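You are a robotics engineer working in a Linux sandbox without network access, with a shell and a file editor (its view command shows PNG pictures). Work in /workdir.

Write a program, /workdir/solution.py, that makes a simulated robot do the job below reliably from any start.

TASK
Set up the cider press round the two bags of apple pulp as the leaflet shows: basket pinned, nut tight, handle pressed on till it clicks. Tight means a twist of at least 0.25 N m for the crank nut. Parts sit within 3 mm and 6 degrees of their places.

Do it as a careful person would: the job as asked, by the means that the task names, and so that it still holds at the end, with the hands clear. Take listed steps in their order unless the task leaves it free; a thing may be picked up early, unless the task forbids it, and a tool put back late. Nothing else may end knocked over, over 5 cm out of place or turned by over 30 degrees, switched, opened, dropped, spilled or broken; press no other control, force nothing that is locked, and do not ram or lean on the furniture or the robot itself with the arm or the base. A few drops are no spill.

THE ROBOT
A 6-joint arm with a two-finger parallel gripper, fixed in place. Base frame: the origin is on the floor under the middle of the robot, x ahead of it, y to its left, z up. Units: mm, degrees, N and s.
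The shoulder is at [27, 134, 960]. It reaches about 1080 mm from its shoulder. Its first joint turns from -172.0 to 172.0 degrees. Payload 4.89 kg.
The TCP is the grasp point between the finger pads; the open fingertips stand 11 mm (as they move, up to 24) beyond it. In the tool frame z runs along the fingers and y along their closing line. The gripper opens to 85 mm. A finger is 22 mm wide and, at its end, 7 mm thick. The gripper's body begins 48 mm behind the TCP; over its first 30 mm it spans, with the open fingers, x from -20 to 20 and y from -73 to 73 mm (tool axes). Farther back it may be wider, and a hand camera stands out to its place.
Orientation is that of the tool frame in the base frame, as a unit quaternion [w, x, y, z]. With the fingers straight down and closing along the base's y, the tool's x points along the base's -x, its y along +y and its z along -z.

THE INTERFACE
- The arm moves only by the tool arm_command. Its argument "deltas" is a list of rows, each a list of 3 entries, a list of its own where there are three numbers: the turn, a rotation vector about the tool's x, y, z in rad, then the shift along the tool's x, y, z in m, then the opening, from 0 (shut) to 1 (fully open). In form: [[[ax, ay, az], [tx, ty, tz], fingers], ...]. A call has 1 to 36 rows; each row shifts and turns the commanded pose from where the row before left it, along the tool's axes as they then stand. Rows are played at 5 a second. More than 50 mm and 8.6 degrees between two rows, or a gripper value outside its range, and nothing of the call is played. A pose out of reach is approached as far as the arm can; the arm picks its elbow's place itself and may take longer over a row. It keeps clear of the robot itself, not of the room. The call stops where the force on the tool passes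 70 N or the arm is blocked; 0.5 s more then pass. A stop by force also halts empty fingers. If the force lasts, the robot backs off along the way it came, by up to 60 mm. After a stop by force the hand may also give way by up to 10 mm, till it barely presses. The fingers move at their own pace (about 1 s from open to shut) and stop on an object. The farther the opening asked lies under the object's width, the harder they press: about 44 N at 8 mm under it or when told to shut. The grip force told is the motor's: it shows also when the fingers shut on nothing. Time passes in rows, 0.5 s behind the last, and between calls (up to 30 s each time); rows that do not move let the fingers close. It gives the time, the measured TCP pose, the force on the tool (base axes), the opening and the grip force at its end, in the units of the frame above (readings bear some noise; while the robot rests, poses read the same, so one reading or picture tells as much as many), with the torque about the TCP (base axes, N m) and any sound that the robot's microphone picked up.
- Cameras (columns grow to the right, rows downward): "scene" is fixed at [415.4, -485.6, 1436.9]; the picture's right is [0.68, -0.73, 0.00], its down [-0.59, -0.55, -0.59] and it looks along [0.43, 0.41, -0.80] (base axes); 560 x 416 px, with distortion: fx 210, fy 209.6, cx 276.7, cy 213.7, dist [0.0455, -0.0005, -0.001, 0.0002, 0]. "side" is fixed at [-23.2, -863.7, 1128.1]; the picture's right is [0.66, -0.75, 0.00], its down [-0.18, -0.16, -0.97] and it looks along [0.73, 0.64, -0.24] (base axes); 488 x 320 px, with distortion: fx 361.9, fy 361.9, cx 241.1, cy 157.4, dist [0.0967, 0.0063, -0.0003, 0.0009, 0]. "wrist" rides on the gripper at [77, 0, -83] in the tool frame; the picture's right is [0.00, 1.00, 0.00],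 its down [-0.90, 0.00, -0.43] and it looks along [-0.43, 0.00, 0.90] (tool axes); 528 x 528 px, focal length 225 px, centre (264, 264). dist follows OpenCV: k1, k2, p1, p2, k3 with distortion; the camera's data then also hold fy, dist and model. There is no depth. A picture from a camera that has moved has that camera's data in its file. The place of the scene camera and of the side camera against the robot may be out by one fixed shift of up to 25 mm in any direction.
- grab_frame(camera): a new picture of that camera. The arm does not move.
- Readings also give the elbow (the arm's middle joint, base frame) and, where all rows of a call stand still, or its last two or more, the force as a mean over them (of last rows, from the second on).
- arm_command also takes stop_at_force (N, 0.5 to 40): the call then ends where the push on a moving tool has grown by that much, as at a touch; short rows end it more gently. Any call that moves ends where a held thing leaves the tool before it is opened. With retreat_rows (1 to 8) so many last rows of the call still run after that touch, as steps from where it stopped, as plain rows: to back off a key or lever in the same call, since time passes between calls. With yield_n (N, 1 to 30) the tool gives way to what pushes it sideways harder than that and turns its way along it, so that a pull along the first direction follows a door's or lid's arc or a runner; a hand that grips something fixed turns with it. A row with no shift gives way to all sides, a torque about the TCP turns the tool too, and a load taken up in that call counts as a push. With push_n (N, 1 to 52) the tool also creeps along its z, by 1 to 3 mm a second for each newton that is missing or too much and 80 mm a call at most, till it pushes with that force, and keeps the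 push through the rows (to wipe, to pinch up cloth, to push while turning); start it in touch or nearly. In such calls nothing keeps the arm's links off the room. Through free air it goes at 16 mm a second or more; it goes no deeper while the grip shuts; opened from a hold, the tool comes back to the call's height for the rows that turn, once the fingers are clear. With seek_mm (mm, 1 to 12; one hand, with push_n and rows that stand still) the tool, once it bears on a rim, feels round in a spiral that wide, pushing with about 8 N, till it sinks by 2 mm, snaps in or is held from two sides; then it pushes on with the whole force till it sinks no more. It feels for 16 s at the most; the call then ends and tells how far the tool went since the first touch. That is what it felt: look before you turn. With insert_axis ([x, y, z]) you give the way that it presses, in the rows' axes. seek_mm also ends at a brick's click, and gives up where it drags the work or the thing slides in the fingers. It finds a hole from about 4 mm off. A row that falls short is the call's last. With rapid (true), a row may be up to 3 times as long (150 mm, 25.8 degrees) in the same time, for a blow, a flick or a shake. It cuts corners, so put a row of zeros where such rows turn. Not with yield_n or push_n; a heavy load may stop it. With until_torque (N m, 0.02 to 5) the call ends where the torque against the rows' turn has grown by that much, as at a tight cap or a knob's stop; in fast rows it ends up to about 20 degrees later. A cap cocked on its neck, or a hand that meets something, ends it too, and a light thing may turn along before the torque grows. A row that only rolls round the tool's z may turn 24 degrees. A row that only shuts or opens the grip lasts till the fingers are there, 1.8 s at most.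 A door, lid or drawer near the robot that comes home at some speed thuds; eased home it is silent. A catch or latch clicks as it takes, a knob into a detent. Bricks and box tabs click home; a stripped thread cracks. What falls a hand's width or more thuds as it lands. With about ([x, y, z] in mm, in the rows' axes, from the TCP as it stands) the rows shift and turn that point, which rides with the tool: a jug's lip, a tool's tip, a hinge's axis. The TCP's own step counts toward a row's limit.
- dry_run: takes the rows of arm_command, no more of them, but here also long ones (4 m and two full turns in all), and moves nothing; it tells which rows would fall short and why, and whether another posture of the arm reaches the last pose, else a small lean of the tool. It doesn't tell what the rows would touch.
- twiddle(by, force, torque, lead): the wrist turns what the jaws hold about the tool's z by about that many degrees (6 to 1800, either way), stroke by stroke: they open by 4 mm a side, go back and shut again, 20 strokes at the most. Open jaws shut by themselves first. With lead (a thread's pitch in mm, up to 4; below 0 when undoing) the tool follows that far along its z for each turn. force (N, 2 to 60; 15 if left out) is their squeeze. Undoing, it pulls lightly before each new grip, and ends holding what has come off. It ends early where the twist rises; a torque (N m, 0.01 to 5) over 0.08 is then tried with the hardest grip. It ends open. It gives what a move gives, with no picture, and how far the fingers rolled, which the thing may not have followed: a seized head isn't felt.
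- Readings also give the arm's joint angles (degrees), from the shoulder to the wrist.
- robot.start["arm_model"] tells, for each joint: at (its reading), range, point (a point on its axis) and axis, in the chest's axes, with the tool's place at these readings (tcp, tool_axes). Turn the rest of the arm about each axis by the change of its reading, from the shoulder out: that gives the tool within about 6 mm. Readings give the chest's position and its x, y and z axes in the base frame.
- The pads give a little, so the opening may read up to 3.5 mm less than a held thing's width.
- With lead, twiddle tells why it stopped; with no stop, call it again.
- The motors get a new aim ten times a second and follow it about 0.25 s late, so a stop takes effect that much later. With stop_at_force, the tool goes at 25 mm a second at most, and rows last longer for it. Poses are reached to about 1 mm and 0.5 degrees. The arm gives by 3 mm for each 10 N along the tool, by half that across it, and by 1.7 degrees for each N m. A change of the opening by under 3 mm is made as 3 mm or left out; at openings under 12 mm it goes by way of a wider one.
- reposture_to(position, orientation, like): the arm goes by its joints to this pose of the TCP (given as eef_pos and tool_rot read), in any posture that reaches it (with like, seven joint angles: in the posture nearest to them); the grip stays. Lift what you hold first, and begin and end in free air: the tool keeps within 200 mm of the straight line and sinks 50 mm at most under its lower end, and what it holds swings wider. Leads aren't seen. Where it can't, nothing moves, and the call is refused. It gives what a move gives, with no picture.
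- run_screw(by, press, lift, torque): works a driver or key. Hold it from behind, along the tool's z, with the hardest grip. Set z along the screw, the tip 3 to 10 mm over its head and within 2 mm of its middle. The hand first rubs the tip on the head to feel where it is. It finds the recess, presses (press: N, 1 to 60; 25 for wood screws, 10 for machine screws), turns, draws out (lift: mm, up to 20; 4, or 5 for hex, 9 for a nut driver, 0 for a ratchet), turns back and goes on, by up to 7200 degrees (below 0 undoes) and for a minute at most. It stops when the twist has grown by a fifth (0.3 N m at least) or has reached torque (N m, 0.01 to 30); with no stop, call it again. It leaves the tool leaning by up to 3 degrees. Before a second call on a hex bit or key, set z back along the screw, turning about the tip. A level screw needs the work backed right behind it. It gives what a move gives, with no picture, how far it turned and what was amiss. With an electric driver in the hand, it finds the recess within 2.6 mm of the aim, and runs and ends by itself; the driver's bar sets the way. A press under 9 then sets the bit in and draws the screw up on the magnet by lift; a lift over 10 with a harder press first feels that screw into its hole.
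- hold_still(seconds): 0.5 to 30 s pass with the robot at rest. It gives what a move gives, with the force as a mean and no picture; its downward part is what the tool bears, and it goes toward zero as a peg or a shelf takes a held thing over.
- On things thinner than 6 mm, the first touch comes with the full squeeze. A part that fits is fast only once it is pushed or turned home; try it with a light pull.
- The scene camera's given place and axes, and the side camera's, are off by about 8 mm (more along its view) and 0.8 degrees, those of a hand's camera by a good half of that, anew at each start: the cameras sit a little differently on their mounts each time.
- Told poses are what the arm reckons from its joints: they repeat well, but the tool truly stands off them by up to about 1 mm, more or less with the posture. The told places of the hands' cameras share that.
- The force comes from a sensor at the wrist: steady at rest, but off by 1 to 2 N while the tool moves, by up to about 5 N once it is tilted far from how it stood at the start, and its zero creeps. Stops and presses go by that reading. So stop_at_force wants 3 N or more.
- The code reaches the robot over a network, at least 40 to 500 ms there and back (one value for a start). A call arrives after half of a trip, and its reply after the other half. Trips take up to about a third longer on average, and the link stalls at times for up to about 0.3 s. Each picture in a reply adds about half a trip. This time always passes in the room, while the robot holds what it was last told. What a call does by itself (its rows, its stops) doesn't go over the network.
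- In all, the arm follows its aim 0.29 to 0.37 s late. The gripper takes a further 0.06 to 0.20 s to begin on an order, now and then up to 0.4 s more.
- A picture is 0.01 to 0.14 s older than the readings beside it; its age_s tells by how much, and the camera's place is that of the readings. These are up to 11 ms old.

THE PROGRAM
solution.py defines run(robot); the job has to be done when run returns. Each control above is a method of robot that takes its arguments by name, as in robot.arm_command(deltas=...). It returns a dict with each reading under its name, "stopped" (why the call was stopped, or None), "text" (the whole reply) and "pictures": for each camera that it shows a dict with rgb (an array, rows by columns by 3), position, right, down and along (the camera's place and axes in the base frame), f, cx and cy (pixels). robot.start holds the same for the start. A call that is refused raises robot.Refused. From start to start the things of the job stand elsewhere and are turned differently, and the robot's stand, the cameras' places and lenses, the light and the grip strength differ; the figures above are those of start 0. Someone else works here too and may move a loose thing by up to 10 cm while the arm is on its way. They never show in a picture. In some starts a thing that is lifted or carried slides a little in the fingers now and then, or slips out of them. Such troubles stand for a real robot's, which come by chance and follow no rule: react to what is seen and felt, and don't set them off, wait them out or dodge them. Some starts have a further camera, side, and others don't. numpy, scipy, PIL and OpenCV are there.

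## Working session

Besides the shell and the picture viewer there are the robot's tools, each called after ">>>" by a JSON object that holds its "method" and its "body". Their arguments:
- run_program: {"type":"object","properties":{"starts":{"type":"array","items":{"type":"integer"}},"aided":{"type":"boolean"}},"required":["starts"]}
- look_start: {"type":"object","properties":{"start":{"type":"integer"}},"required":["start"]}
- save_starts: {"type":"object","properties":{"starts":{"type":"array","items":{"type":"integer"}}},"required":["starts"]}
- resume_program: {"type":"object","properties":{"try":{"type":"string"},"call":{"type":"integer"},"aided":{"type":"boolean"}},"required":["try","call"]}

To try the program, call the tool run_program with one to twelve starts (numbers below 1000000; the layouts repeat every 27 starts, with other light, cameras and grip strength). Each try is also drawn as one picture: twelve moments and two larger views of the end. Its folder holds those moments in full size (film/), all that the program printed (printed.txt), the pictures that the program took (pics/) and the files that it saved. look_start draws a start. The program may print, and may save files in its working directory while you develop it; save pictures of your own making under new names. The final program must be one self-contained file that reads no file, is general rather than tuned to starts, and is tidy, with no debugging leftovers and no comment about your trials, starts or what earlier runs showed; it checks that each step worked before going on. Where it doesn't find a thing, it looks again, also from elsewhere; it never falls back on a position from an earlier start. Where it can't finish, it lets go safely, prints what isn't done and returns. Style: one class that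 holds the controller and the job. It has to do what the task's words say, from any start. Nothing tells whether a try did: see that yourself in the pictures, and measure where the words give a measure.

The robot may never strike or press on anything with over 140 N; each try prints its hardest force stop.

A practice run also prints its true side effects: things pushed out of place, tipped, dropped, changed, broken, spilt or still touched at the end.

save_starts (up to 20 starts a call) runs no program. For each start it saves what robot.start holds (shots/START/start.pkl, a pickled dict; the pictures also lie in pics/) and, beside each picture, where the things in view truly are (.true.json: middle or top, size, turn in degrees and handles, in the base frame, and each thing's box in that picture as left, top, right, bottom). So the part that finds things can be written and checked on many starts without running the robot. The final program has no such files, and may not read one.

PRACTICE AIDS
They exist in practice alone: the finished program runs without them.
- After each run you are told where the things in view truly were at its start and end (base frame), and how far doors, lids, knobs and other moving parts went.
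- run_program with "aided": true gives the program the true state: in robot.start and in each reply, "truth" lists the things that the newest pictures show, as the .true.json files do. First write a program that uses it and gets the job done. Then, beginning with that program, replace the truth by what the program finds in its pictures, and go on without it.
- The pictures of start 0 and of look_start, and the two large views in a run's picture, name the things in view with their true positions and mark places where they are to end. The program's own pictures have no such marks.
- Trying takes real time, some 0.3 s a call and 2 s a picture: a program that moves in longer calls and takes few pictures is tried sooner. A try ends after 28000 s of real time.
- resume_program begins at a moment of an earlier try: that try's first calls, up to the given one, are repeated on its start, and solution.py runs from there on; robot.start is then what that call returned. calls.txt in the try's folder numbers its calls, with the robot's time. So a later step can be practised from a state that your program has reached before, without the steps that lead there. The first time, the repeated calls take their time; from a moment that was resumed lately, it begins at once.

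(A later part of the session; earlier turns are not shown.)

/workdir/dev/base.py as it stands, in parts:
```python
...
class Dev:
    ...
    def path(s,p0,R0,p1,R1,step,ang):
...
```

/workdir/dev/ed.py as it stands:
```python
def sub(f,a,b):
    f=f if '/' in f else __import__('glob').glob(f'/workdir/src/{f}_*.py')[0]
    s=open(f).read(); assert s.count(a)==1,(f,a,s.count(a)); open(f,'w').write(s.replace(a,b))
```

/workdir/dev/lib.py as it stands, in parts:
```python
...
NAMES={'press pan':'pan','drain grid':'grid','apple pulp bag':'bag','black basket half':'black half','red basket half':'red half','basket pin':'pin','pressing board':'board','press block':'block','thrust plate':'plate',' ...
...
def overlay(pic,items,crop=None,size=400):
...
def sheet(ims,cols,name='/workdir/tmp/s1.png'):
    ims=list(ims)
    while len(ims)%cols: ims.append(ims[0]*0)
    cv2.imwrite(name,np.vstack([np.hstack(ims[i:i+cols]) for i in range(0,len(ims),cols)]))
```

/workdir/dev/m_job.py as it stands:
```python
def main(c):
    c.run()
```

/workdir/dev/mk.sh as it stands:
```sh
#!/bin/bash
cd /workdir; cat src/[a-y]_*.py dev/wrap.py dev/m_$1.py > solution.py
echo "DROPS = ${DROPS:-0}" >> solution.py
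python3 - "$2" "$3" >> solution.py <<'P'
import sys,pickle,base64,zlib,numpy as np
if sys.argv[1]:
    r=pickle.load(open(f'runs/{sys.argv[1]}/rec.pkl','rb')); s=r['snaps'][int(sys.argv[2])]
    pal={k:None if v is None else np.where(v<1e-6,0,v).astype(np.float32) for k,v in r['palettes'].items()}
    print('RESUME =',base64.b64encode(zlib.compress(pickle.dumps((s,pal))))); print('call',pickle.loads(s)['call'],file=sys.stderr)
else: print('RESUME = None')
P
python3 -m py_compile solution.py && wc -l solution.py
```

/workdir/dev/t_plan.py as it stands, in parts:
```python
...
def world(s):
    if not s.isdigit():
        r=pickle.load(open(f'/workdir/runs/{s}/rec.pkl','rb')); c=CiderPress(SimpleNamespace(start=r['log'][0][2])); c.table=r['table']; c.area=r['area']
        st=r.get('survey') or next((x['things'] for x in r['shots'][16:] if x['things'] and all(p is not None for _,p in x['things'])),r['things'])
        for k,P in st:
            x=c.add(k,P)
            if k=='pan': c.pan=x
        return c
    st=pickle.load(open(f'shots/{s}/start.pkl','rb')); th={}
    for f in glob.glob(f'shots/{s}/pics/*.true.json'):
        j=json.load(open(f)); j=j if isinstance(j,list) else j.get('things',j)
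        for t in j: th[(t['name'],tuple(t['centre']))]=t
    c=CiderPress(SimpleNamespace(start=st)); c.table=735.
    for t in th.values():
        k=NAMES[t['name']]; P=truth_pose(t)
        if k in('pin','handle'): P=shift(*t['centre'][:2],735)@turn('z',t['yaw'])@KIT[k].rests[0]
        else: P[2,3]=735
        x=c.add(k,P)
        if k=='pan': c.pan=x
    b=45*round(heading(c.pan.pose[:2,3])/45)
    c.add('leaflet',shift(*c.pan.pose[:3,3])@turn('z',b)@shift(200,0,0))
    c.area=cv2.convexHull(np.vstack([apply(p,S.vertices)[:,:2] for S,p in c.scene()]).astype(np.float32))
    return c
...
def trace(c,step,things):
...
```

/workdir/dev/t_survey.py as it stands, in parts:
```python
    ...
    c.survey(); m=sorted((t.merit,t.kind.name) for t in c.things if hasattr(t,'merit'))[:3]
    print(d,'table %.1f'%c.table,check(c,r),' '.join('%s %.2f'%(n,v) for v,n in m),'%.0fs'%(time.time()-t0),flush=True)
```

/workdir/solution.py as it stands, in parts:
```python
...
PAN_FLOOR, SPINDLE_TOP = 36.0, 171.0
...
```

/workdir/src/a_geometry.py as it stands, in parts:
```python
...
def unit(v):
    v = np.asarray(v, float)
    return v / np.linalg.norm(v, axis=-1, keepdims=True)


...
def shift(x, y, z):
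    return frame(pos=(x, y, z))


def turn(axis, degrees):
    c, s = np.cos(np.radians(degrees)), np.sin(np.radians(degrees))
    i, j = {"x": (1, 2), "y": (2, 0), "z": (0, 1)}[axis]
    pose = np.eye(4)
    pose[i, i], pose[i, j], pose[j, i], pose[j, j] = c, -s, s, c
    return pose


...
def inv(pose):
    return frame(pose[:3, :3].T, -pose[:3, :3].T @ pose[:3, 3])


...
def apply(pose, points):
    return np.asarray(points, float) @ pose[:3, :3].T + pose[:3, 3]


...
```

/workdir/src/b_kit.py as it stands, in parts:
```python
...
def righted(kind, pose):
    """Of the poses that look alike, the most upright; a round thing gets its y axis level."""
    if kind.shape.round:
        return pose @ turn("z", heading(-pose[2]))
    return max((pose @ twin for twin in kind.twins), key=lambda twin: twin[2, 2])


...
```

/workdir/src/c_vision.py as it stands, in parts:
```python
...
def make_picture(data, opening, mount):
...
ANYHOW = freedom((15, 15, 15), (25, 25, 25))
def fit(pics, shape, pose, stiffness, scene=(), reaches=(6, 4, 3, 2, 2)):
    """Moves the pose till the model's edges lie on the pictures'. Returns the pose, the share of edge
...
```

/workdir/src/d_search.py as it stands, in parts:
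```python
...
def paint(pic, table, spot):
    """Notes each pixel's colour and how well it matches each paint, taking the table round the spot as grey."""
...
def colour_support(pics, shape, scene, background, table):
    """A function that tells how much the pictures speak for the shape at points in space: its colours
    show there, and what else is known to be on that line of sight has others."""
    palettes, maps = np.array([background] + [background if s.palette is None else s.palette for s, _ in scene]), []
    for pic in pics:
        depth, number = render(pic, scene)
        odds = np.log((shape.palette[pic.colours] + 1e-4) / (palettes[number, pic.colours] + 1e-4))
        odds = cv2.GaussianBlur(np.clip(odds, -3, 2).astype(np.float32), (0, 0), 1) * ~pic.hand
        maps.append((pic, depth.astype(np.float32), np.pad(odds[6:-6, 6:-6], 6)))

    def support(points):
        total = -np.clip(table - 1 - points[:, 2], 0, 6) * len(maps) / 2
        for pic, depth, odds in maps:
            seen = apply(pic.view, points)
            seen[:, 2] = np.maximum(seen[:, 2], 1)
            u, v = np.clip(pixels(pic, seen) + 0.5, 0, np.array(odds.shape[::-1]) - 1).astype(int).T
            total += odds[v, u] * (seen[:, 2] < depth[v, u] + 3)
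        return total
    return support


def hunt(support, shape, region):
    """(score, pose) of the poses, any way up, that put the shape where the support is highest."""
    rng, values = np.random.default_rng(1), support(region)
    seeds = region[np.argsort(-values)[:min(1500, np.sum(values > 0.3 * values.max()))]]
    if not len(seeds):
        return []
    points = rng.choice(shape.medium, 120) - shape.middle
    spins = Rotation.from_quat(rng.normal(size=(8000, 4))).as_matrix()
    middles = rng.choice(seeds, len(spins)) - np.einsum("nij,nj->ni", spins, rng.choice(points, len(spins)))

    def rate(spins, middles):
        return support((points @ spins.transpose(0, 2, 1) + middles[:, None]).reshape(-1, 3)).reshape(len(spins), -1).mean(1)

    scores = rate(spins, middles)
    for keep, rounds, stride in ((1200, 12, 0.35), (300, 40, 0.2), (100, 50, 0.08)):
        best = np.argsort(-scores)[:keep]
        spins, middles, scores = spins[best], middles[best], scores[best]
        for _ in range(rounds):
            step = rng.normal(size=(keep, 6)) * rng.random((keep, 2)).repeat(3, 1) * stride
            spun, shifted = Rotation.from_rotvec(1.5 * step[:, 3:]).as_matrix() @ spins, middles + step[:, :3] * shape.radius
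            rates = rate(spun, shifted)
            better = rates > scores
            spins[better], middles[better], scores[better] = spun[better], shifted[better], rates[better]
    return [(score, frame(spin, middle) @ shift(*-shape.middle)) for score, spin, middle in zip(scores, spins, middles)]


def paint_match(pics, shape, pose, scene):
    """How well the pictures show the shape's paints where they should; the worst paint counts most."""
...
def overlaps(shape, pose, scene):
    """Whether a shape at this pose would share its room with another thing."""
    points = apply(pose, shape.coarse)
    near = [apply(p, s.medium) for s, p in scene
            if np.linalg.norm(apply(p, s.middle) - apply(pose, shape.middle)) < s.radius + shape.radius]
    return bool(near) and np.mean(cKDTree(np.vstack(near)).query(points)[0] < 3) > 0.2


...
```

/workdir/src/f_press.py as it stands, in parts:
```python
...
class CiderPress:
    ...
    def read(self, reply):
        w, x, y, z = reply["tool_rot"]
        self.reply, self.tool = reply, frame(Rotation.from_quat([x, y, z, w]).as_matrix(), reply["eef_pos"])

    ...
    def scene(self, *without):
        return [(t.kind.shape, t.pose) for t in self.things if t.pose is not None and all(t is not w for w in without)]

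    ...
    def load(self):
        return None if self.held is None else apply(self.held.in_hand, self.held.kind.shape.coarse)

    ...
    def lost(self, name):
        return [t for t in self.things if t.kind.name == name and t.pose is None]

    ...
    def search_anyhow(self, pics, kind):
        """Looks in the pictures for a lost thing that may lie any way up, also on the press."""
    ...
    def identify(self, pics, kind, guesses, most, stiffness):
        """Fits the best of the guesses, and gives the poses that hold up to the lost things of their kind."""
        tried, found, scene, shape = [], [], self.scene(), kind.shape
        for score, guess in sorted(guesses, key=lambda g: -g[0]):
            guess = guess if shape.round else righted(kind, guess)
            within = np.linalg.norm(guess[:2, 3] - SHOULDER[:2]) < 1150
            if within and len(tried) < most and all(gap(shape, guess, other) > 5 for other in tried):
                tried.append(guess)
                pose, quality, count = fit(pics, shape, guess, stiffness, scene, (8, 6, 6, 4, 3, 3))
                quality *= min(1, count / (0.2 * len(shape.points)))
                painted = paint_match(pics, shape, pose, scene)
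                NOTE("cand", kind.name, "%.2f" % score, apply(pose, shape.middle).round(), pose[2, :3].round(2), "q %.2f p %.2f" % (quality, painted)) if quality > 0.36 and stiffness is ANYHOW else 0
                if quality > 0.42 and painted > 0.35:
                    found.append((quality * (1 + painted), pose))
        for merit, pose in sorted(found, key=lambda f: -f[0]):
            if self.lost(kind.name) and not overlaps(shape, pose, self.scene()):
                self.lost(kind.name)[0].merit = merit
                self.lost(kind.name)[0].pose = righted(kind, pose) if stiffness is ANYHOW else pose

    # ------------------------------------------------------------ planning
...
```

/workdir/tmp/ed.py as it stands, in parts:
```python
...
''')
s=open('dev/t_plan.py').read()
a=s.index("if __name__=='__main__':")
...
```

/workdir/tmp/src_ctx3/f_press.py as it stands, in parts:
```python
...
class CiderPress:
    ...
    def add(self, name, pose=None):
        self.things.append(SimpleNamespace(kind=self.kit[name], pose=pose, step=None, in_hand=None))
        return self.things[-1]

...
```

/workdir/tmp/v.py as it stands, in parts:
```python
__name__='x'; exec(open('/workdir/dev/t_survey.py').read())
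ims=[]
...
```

```bash
cd /workdir && python3 - <<'EOF1'
exec(open('dev/ed.py').read())
sub('dev/t_survey.py',"    print(d,'table","    pickle.dump(dict(things=[(t.kind.name,t.pose) for t in c.things],table=c.table,area=c.area,mount=c.mount,middle=c.middle,pal=dict(background=c.background,**{n:k.shape.palette for n,k in c.kit.items()})),open(f'/workdir/tmp/world_{d}.pkl','wb'))\n    print(d,'table")
sub('dev/t_plan.py',"        for k,P in st:\n","""        if os.path.exists(f'/workdir/tmp/world_{s}.pkl'):
            w=pickle.load(open(f'/workdir/tmp/world_{s}.pkl','rb')); st=w['things']; c.table,c.area,c.mount,c.middle,c.background=w['table'],w['area'],w['mount'],w['middle'],w['pal']['background']
            for n,k in c.kit.items(): k.shape.palette=w['pal'][n]
        for k,P in st:
""")
EOF1
export OMP_NUM_THREADS=1; (python3 dev/t_survey.py 016_start{43,61,46,44,45,48} > tmp/o1.txt 2>&1 &  python3 dev/t_survey.py 016_start{42,57,50,47,49,55} > tmp/o2.txt 2>&1; wait); cat tmp/o1.txt tmp/o2.txt;  (python3 dev/t_plan.py 016_start{43,61,46,48} > tmp/o1.txt 2>&1 &  python3 dev/t_plan.py 016_start{57,50,47,55} > tmp/o2.txt 2>&1; wait); cat tmp/o1.txt tmp/o2.txt
```

```text
016_start43 table 734.4 [] red half 1.19 black half 1.26 handle 1.35 29s
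016_start61 table 735.0 [] grid 1.07 red half 1.21 bag 1.31 25s
016_start46 table 734.6 [] red half 0.94 black half 1.07 bag 1.27 30s
016_start44 table 734.8 [] black half 1.07 red half 1.09 pin 1.20 29s
016_start45 table 734.8 [] red half 0.92 handle 1.24 block 1.28 26s
016_start48 table 734.5 [] red half 0.96 black half 1.02 pin 1.03 26s
016_start42 table 734.6 [] red half 0.87 black half 0.90 pin 0.98 28s
016_start57 table 734.4 [] red half 1.03 black half 1.05 pin 1.09 27s
016_start50 table 735.1 [] red half 0.83 black half 0.92 pin 1.10 27s
016_start47 table 734.6 [] black half 1.06 red half 1.10 bag 1.23 31s
016_start49 table 734.7 [] red half 1.10 black half 1.10 pin 1.24 27s
016_start55 table 734.7 [] red half 1.06 grid 1.09 black half 1.22 27s
016_start43: grid:2.5(-30,-30,+3) bag:0.6(-10,-10) bag:2.4(-5,-5,+9) black:1.0(0,0) red h:1.1(0,0) pin:3.4(-60,30,+3) S(-15 w39) pin:3.8(-50,40,+3) board:0.4(-5,-5) board:0.1(5,5) block:1.7(0,0) block:1.7(0,0) plate:0.3(0,0) S(15) nut:0.4(0,0) handl:2.3(-35,50) 44s
016_start61: grid:2.7(45,45) bag:0.6(15,15) bag:2.4(15,15,+9) black:0.9(5,5) red h:0.9(0,0) pin:3.3(-50,40,+3) St(-45) pin:1.9(10,10,+3) board:0.2(5,5) board:0.2(-5,-5) block:1.9(0,0) block:4.9(25,25) plate:0.3(5,5) S(20 w8) nut:0.5(0,0) handl:2.1(-35,50) 31s
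016_start46: grid:3.0(40,40) bag:2.5(20,20,t5) bag:3.5(-20,-20,+9) black:1.7(20,20) red h:1.1(0,0) pin:3.3(-60,30,+3) S(0) pin:3.9(-45,45,+3) board:1.4(15,15) board:0.2(10,10) block:1.7(0,0) block:5.6(45,45) plate:0.4(5,5) S(35) nut:1.6(0,0) handl:2.2(-35,50) 43s
016_start48: grid:2.6(-30,-30,+3) bag:0.5(-10,-10) bag:2.6(-5,-5,+9) black:1.5(10,10) red h:1.0(0,0) pin:3.7(40,-50,+6) pin:3.6(-45,45,+3) board:0.5(-5,-5) board:0.0(5,5) block:1.8(0,0) block:1.8(0,0) plate:0.3(0,0) S(10) nut:0.4(0,0) handl:2.2(35,-50) 31s
016_start57: grid:2.6(-30,-30,+3) bag:0.6(-10,-10) bag:2.5(15,15,+9) black:1.1(0,0) red h:0.9(0,0) pin:3.3(-60,30,+3) pin:4.0(-40,50,+6) board:0.1(-5,-5) board:0.1(5,5) block:1.9(0,0) block:FAIL plate:0.3(0,0) nut:0.4(0,0) handl:2.3(-35,50) 19s
016_start50: grid:2.4(-30,-30,+3) bag:0.6(-10,-10) bag:2.3(-5,-5,+9) black:1.7(15,15) red h:1.0(0,0) pin:5.7(-25,65,+3) S(0) pin:3.5(-50,40,+3) board:0.1(-5,-5) board:0.1(5,5) block:1.7(0,0) block:1.8(0,0) plate:0.3(0,0) nut:0.4(0,0) handl:2.2(-35,50) 35s
016_start47: grid:2.4(-30,-30,+3) bag:0.5(-10,-10) bag:2.4(-5,-5,+9) black:1.0(0,0) red h:1.1(0,0) pin:3.5(-60,30,+3) pin:3.9(35,-55,+6) board:0.1(-5,-5) board:0.1(5,5) block:1.7(0,0) block:1.7(-10,-10) plate:0.3(0,0) nut:0.5(0,0) handl:2.2(35,-50) 20s
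016_start55: grid:2.5(-30,-30,+3) bag:0.5(-10,-10) bag:2.3(-5,-5,+9) black:1.0(0,0) red h:1.0(0,0) pin:3.3(-60,30,+3) pin:3.9(-40,50,+3) board:0.1(-5,-5) board:0.1(5,5) block:1.7(0,0) block:1.8(0,0) plate:0.3(5,5) S(30) nut:0.4(0,0) handl:2.1(-35,50) 30s
```

```bash
cd /workdir && cat > dev/t_hunt.py <<'EOF1'
# usage: t_hunt.py RUN kind pic,pic,..   search_anyhow on recorded pictures
__name__='x'; exec(open('/workdir/dev/t_plan.py').read())
def NOTE(*a): print(*a)
run,kind,ks=sys.argv[1],sys.argv[2],[int(k) for k in sys.argv[3].split(',')]
r=pickle.load(open(f'/workdir/runs/{run}/rec.pkl','rb'))
c=world(run); 
if 'palettes' in r:
    c.background=r['palettes']['background']
    for n,k in c.kit.items(): k.shape.palette=r['palettes'][n]
c.middle=c.pan.pose[:3,3]
sh=r['shots'][ks[-1]]; st=sh['things'] or r['things']
c.things=[]
for n,P in st:
    t=c.add(n,P)
c.pan=c.things[0]
if not c.lost(kind):
    [t for t in c.things if t.kind.name==kind][int(os.environ.get('N',0))].pose=None
pics=[make_picture(r['log'][r['shots'][k]['call']][2]['pictures']['wrist'],r['shots'][k]['opening'],r['shots'][k]['mount']) for k in ks]
for p in pics: paint(p,c.table,c.middle)
t=c.lost(kind)[0]; t0=time.time(); c.search_anyhow(pics,c.kit[kind]); print('%.0fs'%(time.time()-t0))
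print([ (x['centre'],x['yaw'],x['tilt']) for k in ks for x in r['log'][r['shots'][k]['call']][2].get('truth') or [] if NAMES.get(x['name'])==kind][-2:])
if t.pose is not None:
    print('found',apply(t.pose,t.kind.shape.middle),t.pose[2,:3],t.merit)
    items=[(x.kind.shape,x.pose) for x in c.things if x.pose is not None and x.kind.name!='leaflet']
    j=[i for i,(S,P) in enumerate(items) if P is t.pose][0]
    sheet([overlay(p,items,j,300) for p in pics],min(4,len(pics)))
    if os.environ.get('PLAN'):
        def NOTE(*a): pass
        step=[s for s in c.steps if s.kind==kind][0]
        print(trace(c,step,[t])[0])
EOF1
grep -n "pic\|SLIP\|reloc\|not found" runs/016_start42/log.txt | tail -22; grep -n "pic\|SLIP\|reloc\|not found" runs/016_start48/log.txt | tail -18
```

```text
214:143 256.2     pic 51
216:145 259.0     pic 52
218:147 261.1     pic 53
219:147 261.1 not found
220:147 261.1 relocate ['black half']
222:149 264.4     pic 54
224:151 266.4     pic 55
226:153 269.4     pic 56
228:155 271.5     pic 57
230:157 276.0     pic 58
232:159 278.2     pic 59
234:161 280.1     pic 60
236:163 284.0     pic 61
238:165 286.3     pic 62
240:167 288.1     pic 63
242:169 292.9     pic 64
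244:171 295.8     pic 65
246:173 298.0     pic 66
248:175 302.9     pic 67
250:177 305.8     pic 68
252:179 307.8     pic 69
253:179 307.8 not found
95: 79 143.6 relocate ['grid']
97: 81 145.6     pic 36
99: 83 147.6     pic 37
101: 85 149.7     pic 38
103: 87 151.7     pic 39
105: 89 155.4     pic 40
107: 91 157.6     pic 41
109: 93 159.4     pic 42
111: 95 162.7     pic 43
113: 97 164.8     pic 44
115: 99 166.7     pic 45
117:101 170.6     pic 46
119:103 173.4     pic 47
121:105 175.4     pic 48
123:107 179.3     pic 49
125:109 182.3     pic 50
127:111 184.4     pic 51
128:111 184.4 not found
```

```bash
cd /workdir && export OMP_NUM_THREADS=1; grep -n "SLIP\|reloc" runs/016_start42/log.txt runs/016_start48/log.txt | head; PLAN=1 python3 dev/t_hunt.py 016_start48 grid 36,37,38,39; cp tmp/s1.png tmp/s2.png; PLAN=1 python3 dev/t_hunt.py 016_start42 'black half' 38,39,40,41; python3 -c "
import cv2,numpy as np
cv2.imwrite('tmp/s1.png',np.vstack([cv2.imread('tmp/s2.png'),cv2.imread('tmp/s1.png')]))"
```

```text
runs/016_start42/log.txt:185:115 213.4 SLIPPED black half [ 492.2 -614.4  844.9]
runs/016_start42/log.txt:186:115 213.4 relocate ['black half']
runs/016_start42/log.txt:220:147 261.1 relocate ['black half']
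runs/016_start48/log.txt:60: 47 101.9 SLIPPED grid [591.5 529.9 885.4]
runs/016_start48/log.txt:61: 47 101.9 relocate ['grid']
runs/016_start48/log.txt:95: 79 143.6 relocate ['grid']
cand grid 6.51 [592. 530. 770.] [-0.01  0.   -1.  ] q 0.75 p 0.49
2s
[([593.0, 530.0, 782.0], 1.0, 0), ([593.0, 530.0, 782.0], 1.0, 0)]
cand black half 4.90 [ 601. -651.  772.] [-0.14 -0.99 -0.02] q 0.47 p 0.73
cand black half 4.76 [ 602. -652.  781.] [ 0.25 -0.95  0.17] q 0.36 p 0.59
cand black half 4.71 [ 607. -653.  774.] [ 0.14 -0.97  0.21] q 0.44 p 0.60
cand black half 4.71 [ 599. -639.  774.] [ 0.49 -0.87 -0.1 ] q 0.37 p 0.74
cand black half 4.63 [ 601. -652.  773.] [-0.17 -0.98 -0.04] q 0.39 p 0.66
2s
[([599.0, -650.0, 774.0], -109.0, 90), ([599.0, -650.0, 774.0], -109.0, 90)]
found [ 600.59 -651.11  772.24] [-0.14 -0.99 -0.02] 0.8035730554673884
 S(-34 w8) black:0.9(0,0)
```

View /workdir/tmp/s1.png

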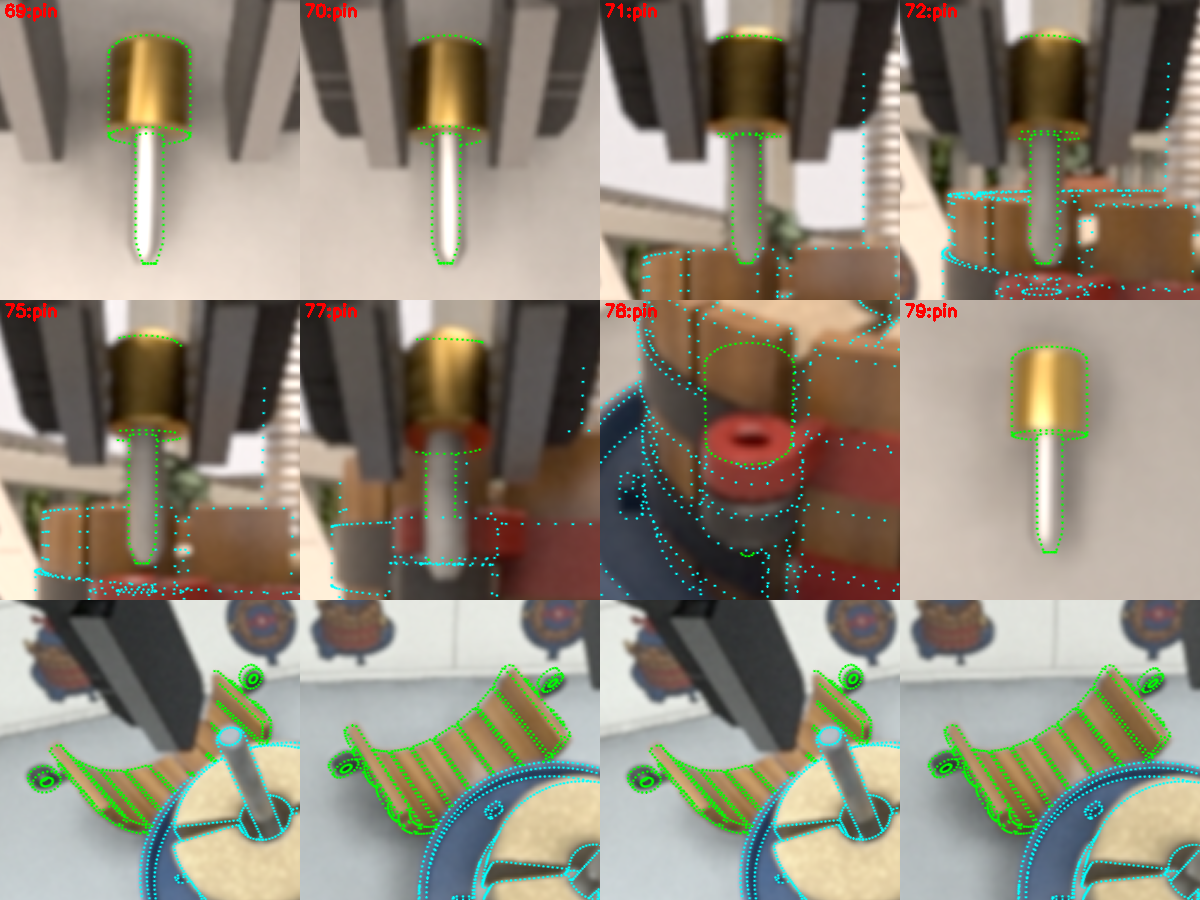

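```bash
cd /workdir && export OMP_NUM_THREADS=1; cat > tmp/t1.py <<'EOF1'
import sys; sys.argv=['','016_start48','grid','36,37,38,39']
src=open('/workdir/dev/t_hunt.py').read().split("t=c.lost(kind)[0]")[0]
exec(src)
K=c.kit[kind]; sup=colour_support(pics,K.shape,c.scene(),c.background,c.table)
pts=K.shape.medium
for z in (0,1,2,3,5,8):
    P=c.pan.pose@shift(0,0,36+z); Q=P@shift(0,0,8)@turn('x',180)
    print(z,sup(apply(P,pts)).mean().round(2),sup(apply(Q,pts)).mean().round(2))
P=c.pan.pose@shift(0,0,36)
pose,q,n=fit(pics,K.shape,P,ANYHOW,c.scene(),(8,6,6,4,3,3)); print(q,n,len(K.shape.points),paint_match(pics,K.shape,pose,c.scene()),overlaps(K.shape,pose,c.scene()),(inv(c.pan.pose)@pose)[:3,3])
region=np.mgrid[500:700:10,430:630:10,740:900:10].reshape(3,-1).T
H=sorted(hunt(sup,K.shape,region),key=lambda h:-h[0])
print([(round(s,2),round(p[2,2],1)) for s,p in H[::5]])
EOF1
python3 tmp/t1.py
```

```text
0 5.89 5.41
1 5.88 5.43
2 5.86 5.45
3 5.82 5.43
5 5.69 5.36
8 5.39 5.15
0.757707400498281 1231 1200 0.6106024384498596 True [-0.1   0.96 37.39]
[(np.float64(6.67), np.float64(0.0)), (np.float64(6.55), np.float64(1.0)), (np.float64(6.53), np.float64(-0.3)), (np.float64(6.47), np.float64(0.2)), (np.float64(6.41), np.float64(-0.1)), (np.float64(6.38), np.float64(-0.3)), (np.float64(6.36), np.float64(-0.1)), (np.float64(6.33), np.float64(0.3)), (np.float64(6.3), np.float64(-0.2)), (np.float64(6.28), np.float64(0.1)), (np.float64(6.27), np.float64(-0.1)), (np.float64(6.24), np.float64(0.2)), (np.float64(6.23), np.float64(-0.1)), (np.float64(6.21), np.float64(-0.4)), (np.float64(6.2), np.float64(-0.3)), (np.float64(6.18), np.float64(-0.3)), (np.float64(6.16), np.float64(0.9)), (np.float64(6.14), np.float64(0.6)), (np.float64(6.1), np.float64(-0.0)), (np.float64(6.08), np.float64(-0.8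))]
```

```bash
cd /workdir && export OMP_NUM_THREADS=1; python3 - <<'EOF1'
exec(open('dev/ed.py').read())
sub('d','''    """A function that tells how much the pictures speak for the shape at points in space: its colours
    show there, and what else is known to be on that line of sight has others."""''','''    """A function that tells how much the pictures speak for the shape's surface at points in space: its
    colours show there, and what else is known to be on that line of sight has others."""''')
sub('d','''    def support(points):
        total = -np.clip(table - 1 - points[:, 2], 0, 6) * len(maps) / 2
''','''    def support(points, normals=None):
        total = -np.clip(table - 1 - points[:, 2], 0, 6) * len(maps) / 3
''')
sub('d','''            total += odds[v, u] * (seen[:, 2] < depth[v, u] + 3)
''','''            facing = 1 if normals is None else np.abs(np.sum(normals @ pic.pose[:3, :3] * unit(seen), 1))
            total += odds[v, u] * (seen[:, 2] < depth[v, u] + 3) * facing
''')
sub('d','''    points = rng.choice(shape.medium, 120) - shape.middle
''','''    corners = shape.vertices[shape.faces] - shape.middle
    areas = np.linalg.norm(np.cross(corners[:, 1] - corners[:, 0], corners[:, 2] - corners[:, 0]), axis=1)
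    faces = np.searchsorted(np.cumsum(areas), (np.arange(150) + 0.5) / 150 * areas.sum())
    points = np.einsum("nk,nki->ni", rng.dirichlet((1, 1, 1), len(faces)), corners[faces])
''')
sub('d','''        return support((points @ spins.transpose(0, 2, 1) + middles[:, None]).reshape(-1, 3)).reshape(len(spins), -1).mean(1)
''','''        turned, normals = (v @ spins.transpose(0, 2, 1) for v in (points, shape.normals[faces]))
        return support((turned + middles[:, None]).reshape(-1, 3), normals.reshape(-1, 3)).reshape(len(spins), -1).mean(1)
''')
sub('d','''    points = apply(pose, shape.coarse)
    near =''','''    points = apply(pose, shape.coarse)
    points = points[points[:, 2] > points[:, 2].min() + 3.5]
    near =''')
EOF1
PLAN=1 python3 dev/t_hunt.py 016_start48 grid 36,37,38,39;  PLAN=1 python3 dev/t_hunt.py 016_start42 'black half' 38,39,40,41; python3 dev/t_hunt.py 016_start42 'black half' 38,39;  python3 dev/t_hunt.py 016_start48 grid 36,37; grep -n "SLIP\|reloc\|not f" runs/01[0-4]_start41/log.txt
```

```text
cand grid 5.32 [592. 530. 783.] [-0.01  0.02  1.  ] q 0.76 p 0.56
cand grid 5.31 [592. 530. 769.] [-0.01  0.01 -1.  ] q 0.76 p 0.43
cand grid 5.29 [592. 530. 783.] [-0.01 -0.02  1.  ] q 0.76 p 0.55
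cand grid 5.26 [592. 530. 783.] [-0.02  0.01  1.  ] q 0.76 p 0.58
cand grid 5.23 [592. 530. 769.] [ 0.01  0.   -1.  ] q 0.76 p 0.57
cand grid 5.21 [592. 530. 783.] [0.02 0.   1.  ] q 0.76 p 0.61
cand grid 5.18 [592. 530. 769.] [-0.    0.01 -1.  ] q 0.76 p 0.54
cand grid 5.17 [592. 530. 783.] [-0.02  0.01  1.  ] q 0.76 p 0.58
cand grid 5.17 [592. 530. 769.] [ 0.    0.01 -1.  ] q 0.75 p 0.47
cand grid 5.05 [592. 530. 769.] [ 0.01 -0.   -1.  ] q 0.75 p 0.57
cand grid 5.03 [592. 530. 769.] [ 0.01  0.   -1.  ] q 0.75 p 0.52
cand grid 5.02 [592. 530. 769.] [ 0.01 -0.   -1.  ] q 0.75 p 0.55
cand grid 5.00 [592. 530. 783.] [0.01 0.01 1.  ] q 0.75 p 0.58
cand grid 4.99 [592. 530. 783.] [ 0.01 -0.01  1.  ] q 0.74 p 0.59
cand grid 4.94 [592. 530. 769.] [-0.01 -0.   -1.  ] q 0.76 p 0.47
cand grid 4.91 [592. 530. 769.] [-0.    0.01 -1.  ] q 0.75 p 0.51
3s
[([593.0, 530.0, 782.0], 1.0, 0), ([593.0, 530.0, 782.0], 1.0, 0)]
found [591.91 530.15 782.99] [-0.02 -0.    1.  ] 1.221522845880474
 grid:2.8(45,44)
cand black half 2.86 [ 595. -647.  779.] [-0.22 -0.98  0.04] q 0.47 p 0.69
cand black half 2.83 [ 595. -648.  776.] [-0.19 -0.98  0.06] q 0.47 p 0.74
cand black half 2.75 [ 598. -649.  774.] [-0.16 -0.99  0.02] q 0.54 p 0.76
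cand black half 2.71 [ 599. -650.  773.] [-0.15 -0.99  0.01] q 0.53 p 0.78
cand black half 2.68 [ 590. -648.  781.] [-0.31 -0.94  0.15] q 0.38 p 0.70
cand black half 2.66 [ 598. -648.  776.] [-0.18 -0.98 -0.02] q 0.54 p 0.70
cand black half 2.66 [ 599. -648.  776.] [-0.19 -0.98 -0.02] q 0.51 p 0.70
cand black half 2.64 [ 591. -646.  781.] [-0.23 -0.96  0.13] q 0.42 p 0.68
cand black half 2.63 [ 595. -646.  780.] [ 0.23 -0.97 -0.01] q 0.41 p 0.50
cand black half 2.62 [ 599. -650.  773.] [ 0.14 -0.99  0.01] q 0.47 p 0.50
cand black half 2.61 [ 590. -643.  788.] [-0.27 -0.96  0.09] q 0.41 p 0.63
cand black half 2.61 [ 598. -649.  776.] [ 0.18 -0.98  0.  ] q 0.46 p 0.49
3s
[([599.0, -650.0, 774.0], -109.0, 90), ([599.0, -650.0, 774.0], -109.0, 90)]
found [ 597.91 -649.08  773.79] [-0.16 -0.99  0.02] 0.9560271600999192
 S(-33 w8) black:0.9(0,0)
cand black half 1.40 [ 597. -648.  775.] [-0.17 -0.98  0.02] q 0.53 p 0.76
cand black half 1.38 [ 591. -645.  782.] [-0.25 -0.96  0.12] q 0.43 p 0.69
cand black half 1.38 [ 597. -647.  778.] [-0.19 -0.98  0.  ] q 0.54 p 0.69
cand black half 1.34 [ 595. -647.  779.] [-0.21 -0.98  0.03] q 0.50 p 0.70
cand black half 1.34 [ 591. -645.  783.] [-0.25 -0.96  0.12] q 0.43 p 0.68
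cand black half 1.33 [ 590. -645.  780.] [-0.22 -0.96  0.17] q 0.41 p 0.67
cand black half 1.32 [ 589. -640.  796.] [-0.33 -0.94  0.03] q 0.37 p 0.60
cand black half 1.30 [ 603. -651.  774.] [ 0.15 -0.98  0.13] q 0.44 p 0.45
cand black half 1.29 [ 596. -648.  779.] [ 0.19 -0.98  0.  ] q 0.43 p 0.50
cand black half 1.29 [ 599. -649.  775.] [ 0.15 -0.99  0.02] q 0.48 p 0.49
cand black half 1.28 [ 597. -648.  778.] [ 0.19 -0.98  0.01] q 0.47 p 0.49
cand black half 1.26 [ 599. -649.  775.] [ 0.15 -0.99  0.04] q 0.48 p 0.48
2s
[([599.0, -650.0, 774.0], -109.0, 90), ([599.0, -650.0, 774.0], -109.0, 90)]
found [ 597.32 -648.28  774.87] [-0.17 -0.98  0.02] 0.9341243136164535
cand grid 2.66 [592. 530. 783.] [ 0.02 -0.    1.  ] q 0.76 p 0.52
cand grid 2.64 [592. 530. 769.] [ 0.01  0.01 -1.  ] q 0.76 p 0.47
cand grid 2.62 [592. 530. 769.] [-0.01  0.01 -1.  ] q 0.76 p 0.48
cand grid 2.62 [592. 530. 783.] [-0.02  0.01  1.  ] q 0.76 p 0.53
cand grid 2.62 [592. 530. 769.] [ 0.01  0.01 -1.  ] q 0.76 p 0.49
cand grid 2.61 [592. 530. 769.] [-0.01  0.01 -1.  ] q 0.76 p 0.45
cand grid 2.61 [592. 530. 783.] [ 0.01 -0.02  1.  ] q 0.76 p 0.56
cand grid 2.60 [592. 530. 769.] [-0.01  0.01 -1.  ] q 0.76 p 0.41
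cand grid 2.60 [592. 530. 783.] [ 0.01 -0.01  1.  ] q 0.76 p 0.55
cand grid 2.58 [592. 530. 769.] [-0.01  0.01 -1.  ] q 0.76 p 0.40
cand grid 2.58 [592. 530. 769.] [-0.    0.01 -1.  ] q 0.76 p 0.49
cand grid 2.56 [592. 530. 783.] [ 0.   -0.02  1.  ] q 0.74 p 0.55
cand grid 2.54 [592. 530. 769.] [ 0.01 -0.01 -1.  ] q 0.76 p 0.51
cand grid 2.51 [592. 530. 783.] [-0.02  0.01  1.  ] q 0.76 p 0.49
cand grid 2.49 [592. 530. 769.] [ 0.01 -0.   -1.  ] q 0.76 p 0.49
cand grid 2.46 [592. 530. 783.] [0.01 0.02 1.  ] q 0.76 p 0.56
1s
[([593.0, 530.0, 782.0], 1.0, 0), ([593.0, 530.0, 782.0], 1.0, 0)]
found [591.71 530.15 783.08] [-0.02 -0.    1.  ] 1.1948054974078655
```

```bash
cd /workdir && export OMP_NUM_THREADS=1; python3 - <<'EOF1'
exec(open('dev/ed.py').read())
sub('f','''                if quality > 0.42 and painted > 0.35:
                    found.append((quality * (1 + painted), pose))
        for merit, pose in sorted(found, key=lambda f: -f[0]):
            if self.lost(kind.name) and not overlaps(shape, pose, self.scene()):
                self.lost(kind.name)[0].merit = merit
                self.lost(kind.name)[0].pose = righted(kind, pose) if stiffness is ANYHOW else pose
''','''                x, y, z = apply(inv(self.pan.pose) @ pose, shape.vertices).T
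                if quality > 0.42 and painted > 0.35 and np.all(z > np.where(np.hypot(x, y) < 60, PAN_FLOOR, 0) - 4):
                    found.append((quality * (1 + painted), pose))
        for merit, pose in sorted(found, key=lambda f: -f[0]):
            if self.lost(kind.name) and not overlaps(shape, pose, self.scene()):
                self.lost(kind.name)[0].merit = merit
                self.lost(kind.name)[0].pose = righted(kind, fit(pics, shape, pose, ANYHOW, scene)[0]) if stiffness is ANYHOW else pose
''')
EOF1
python3 dev/t_hunt.py 016_start48 grid 36,37,38,39 | tail -1;  python3 dev/t_hunt.py 016_start42 'black half' 38,39 | tail -1; dev/mk.sh job; python3 -m pyflakes solution.py 2>/dev/null | head
```

```text
found [591.85 530.1  783.01] [-0.02  0.    1.  ] 1.221522845880474
found [ 598.03 -649.13  773.92] [-0.16 -0.99  0.01] 0.9341243136164535
1948 solution.py
```

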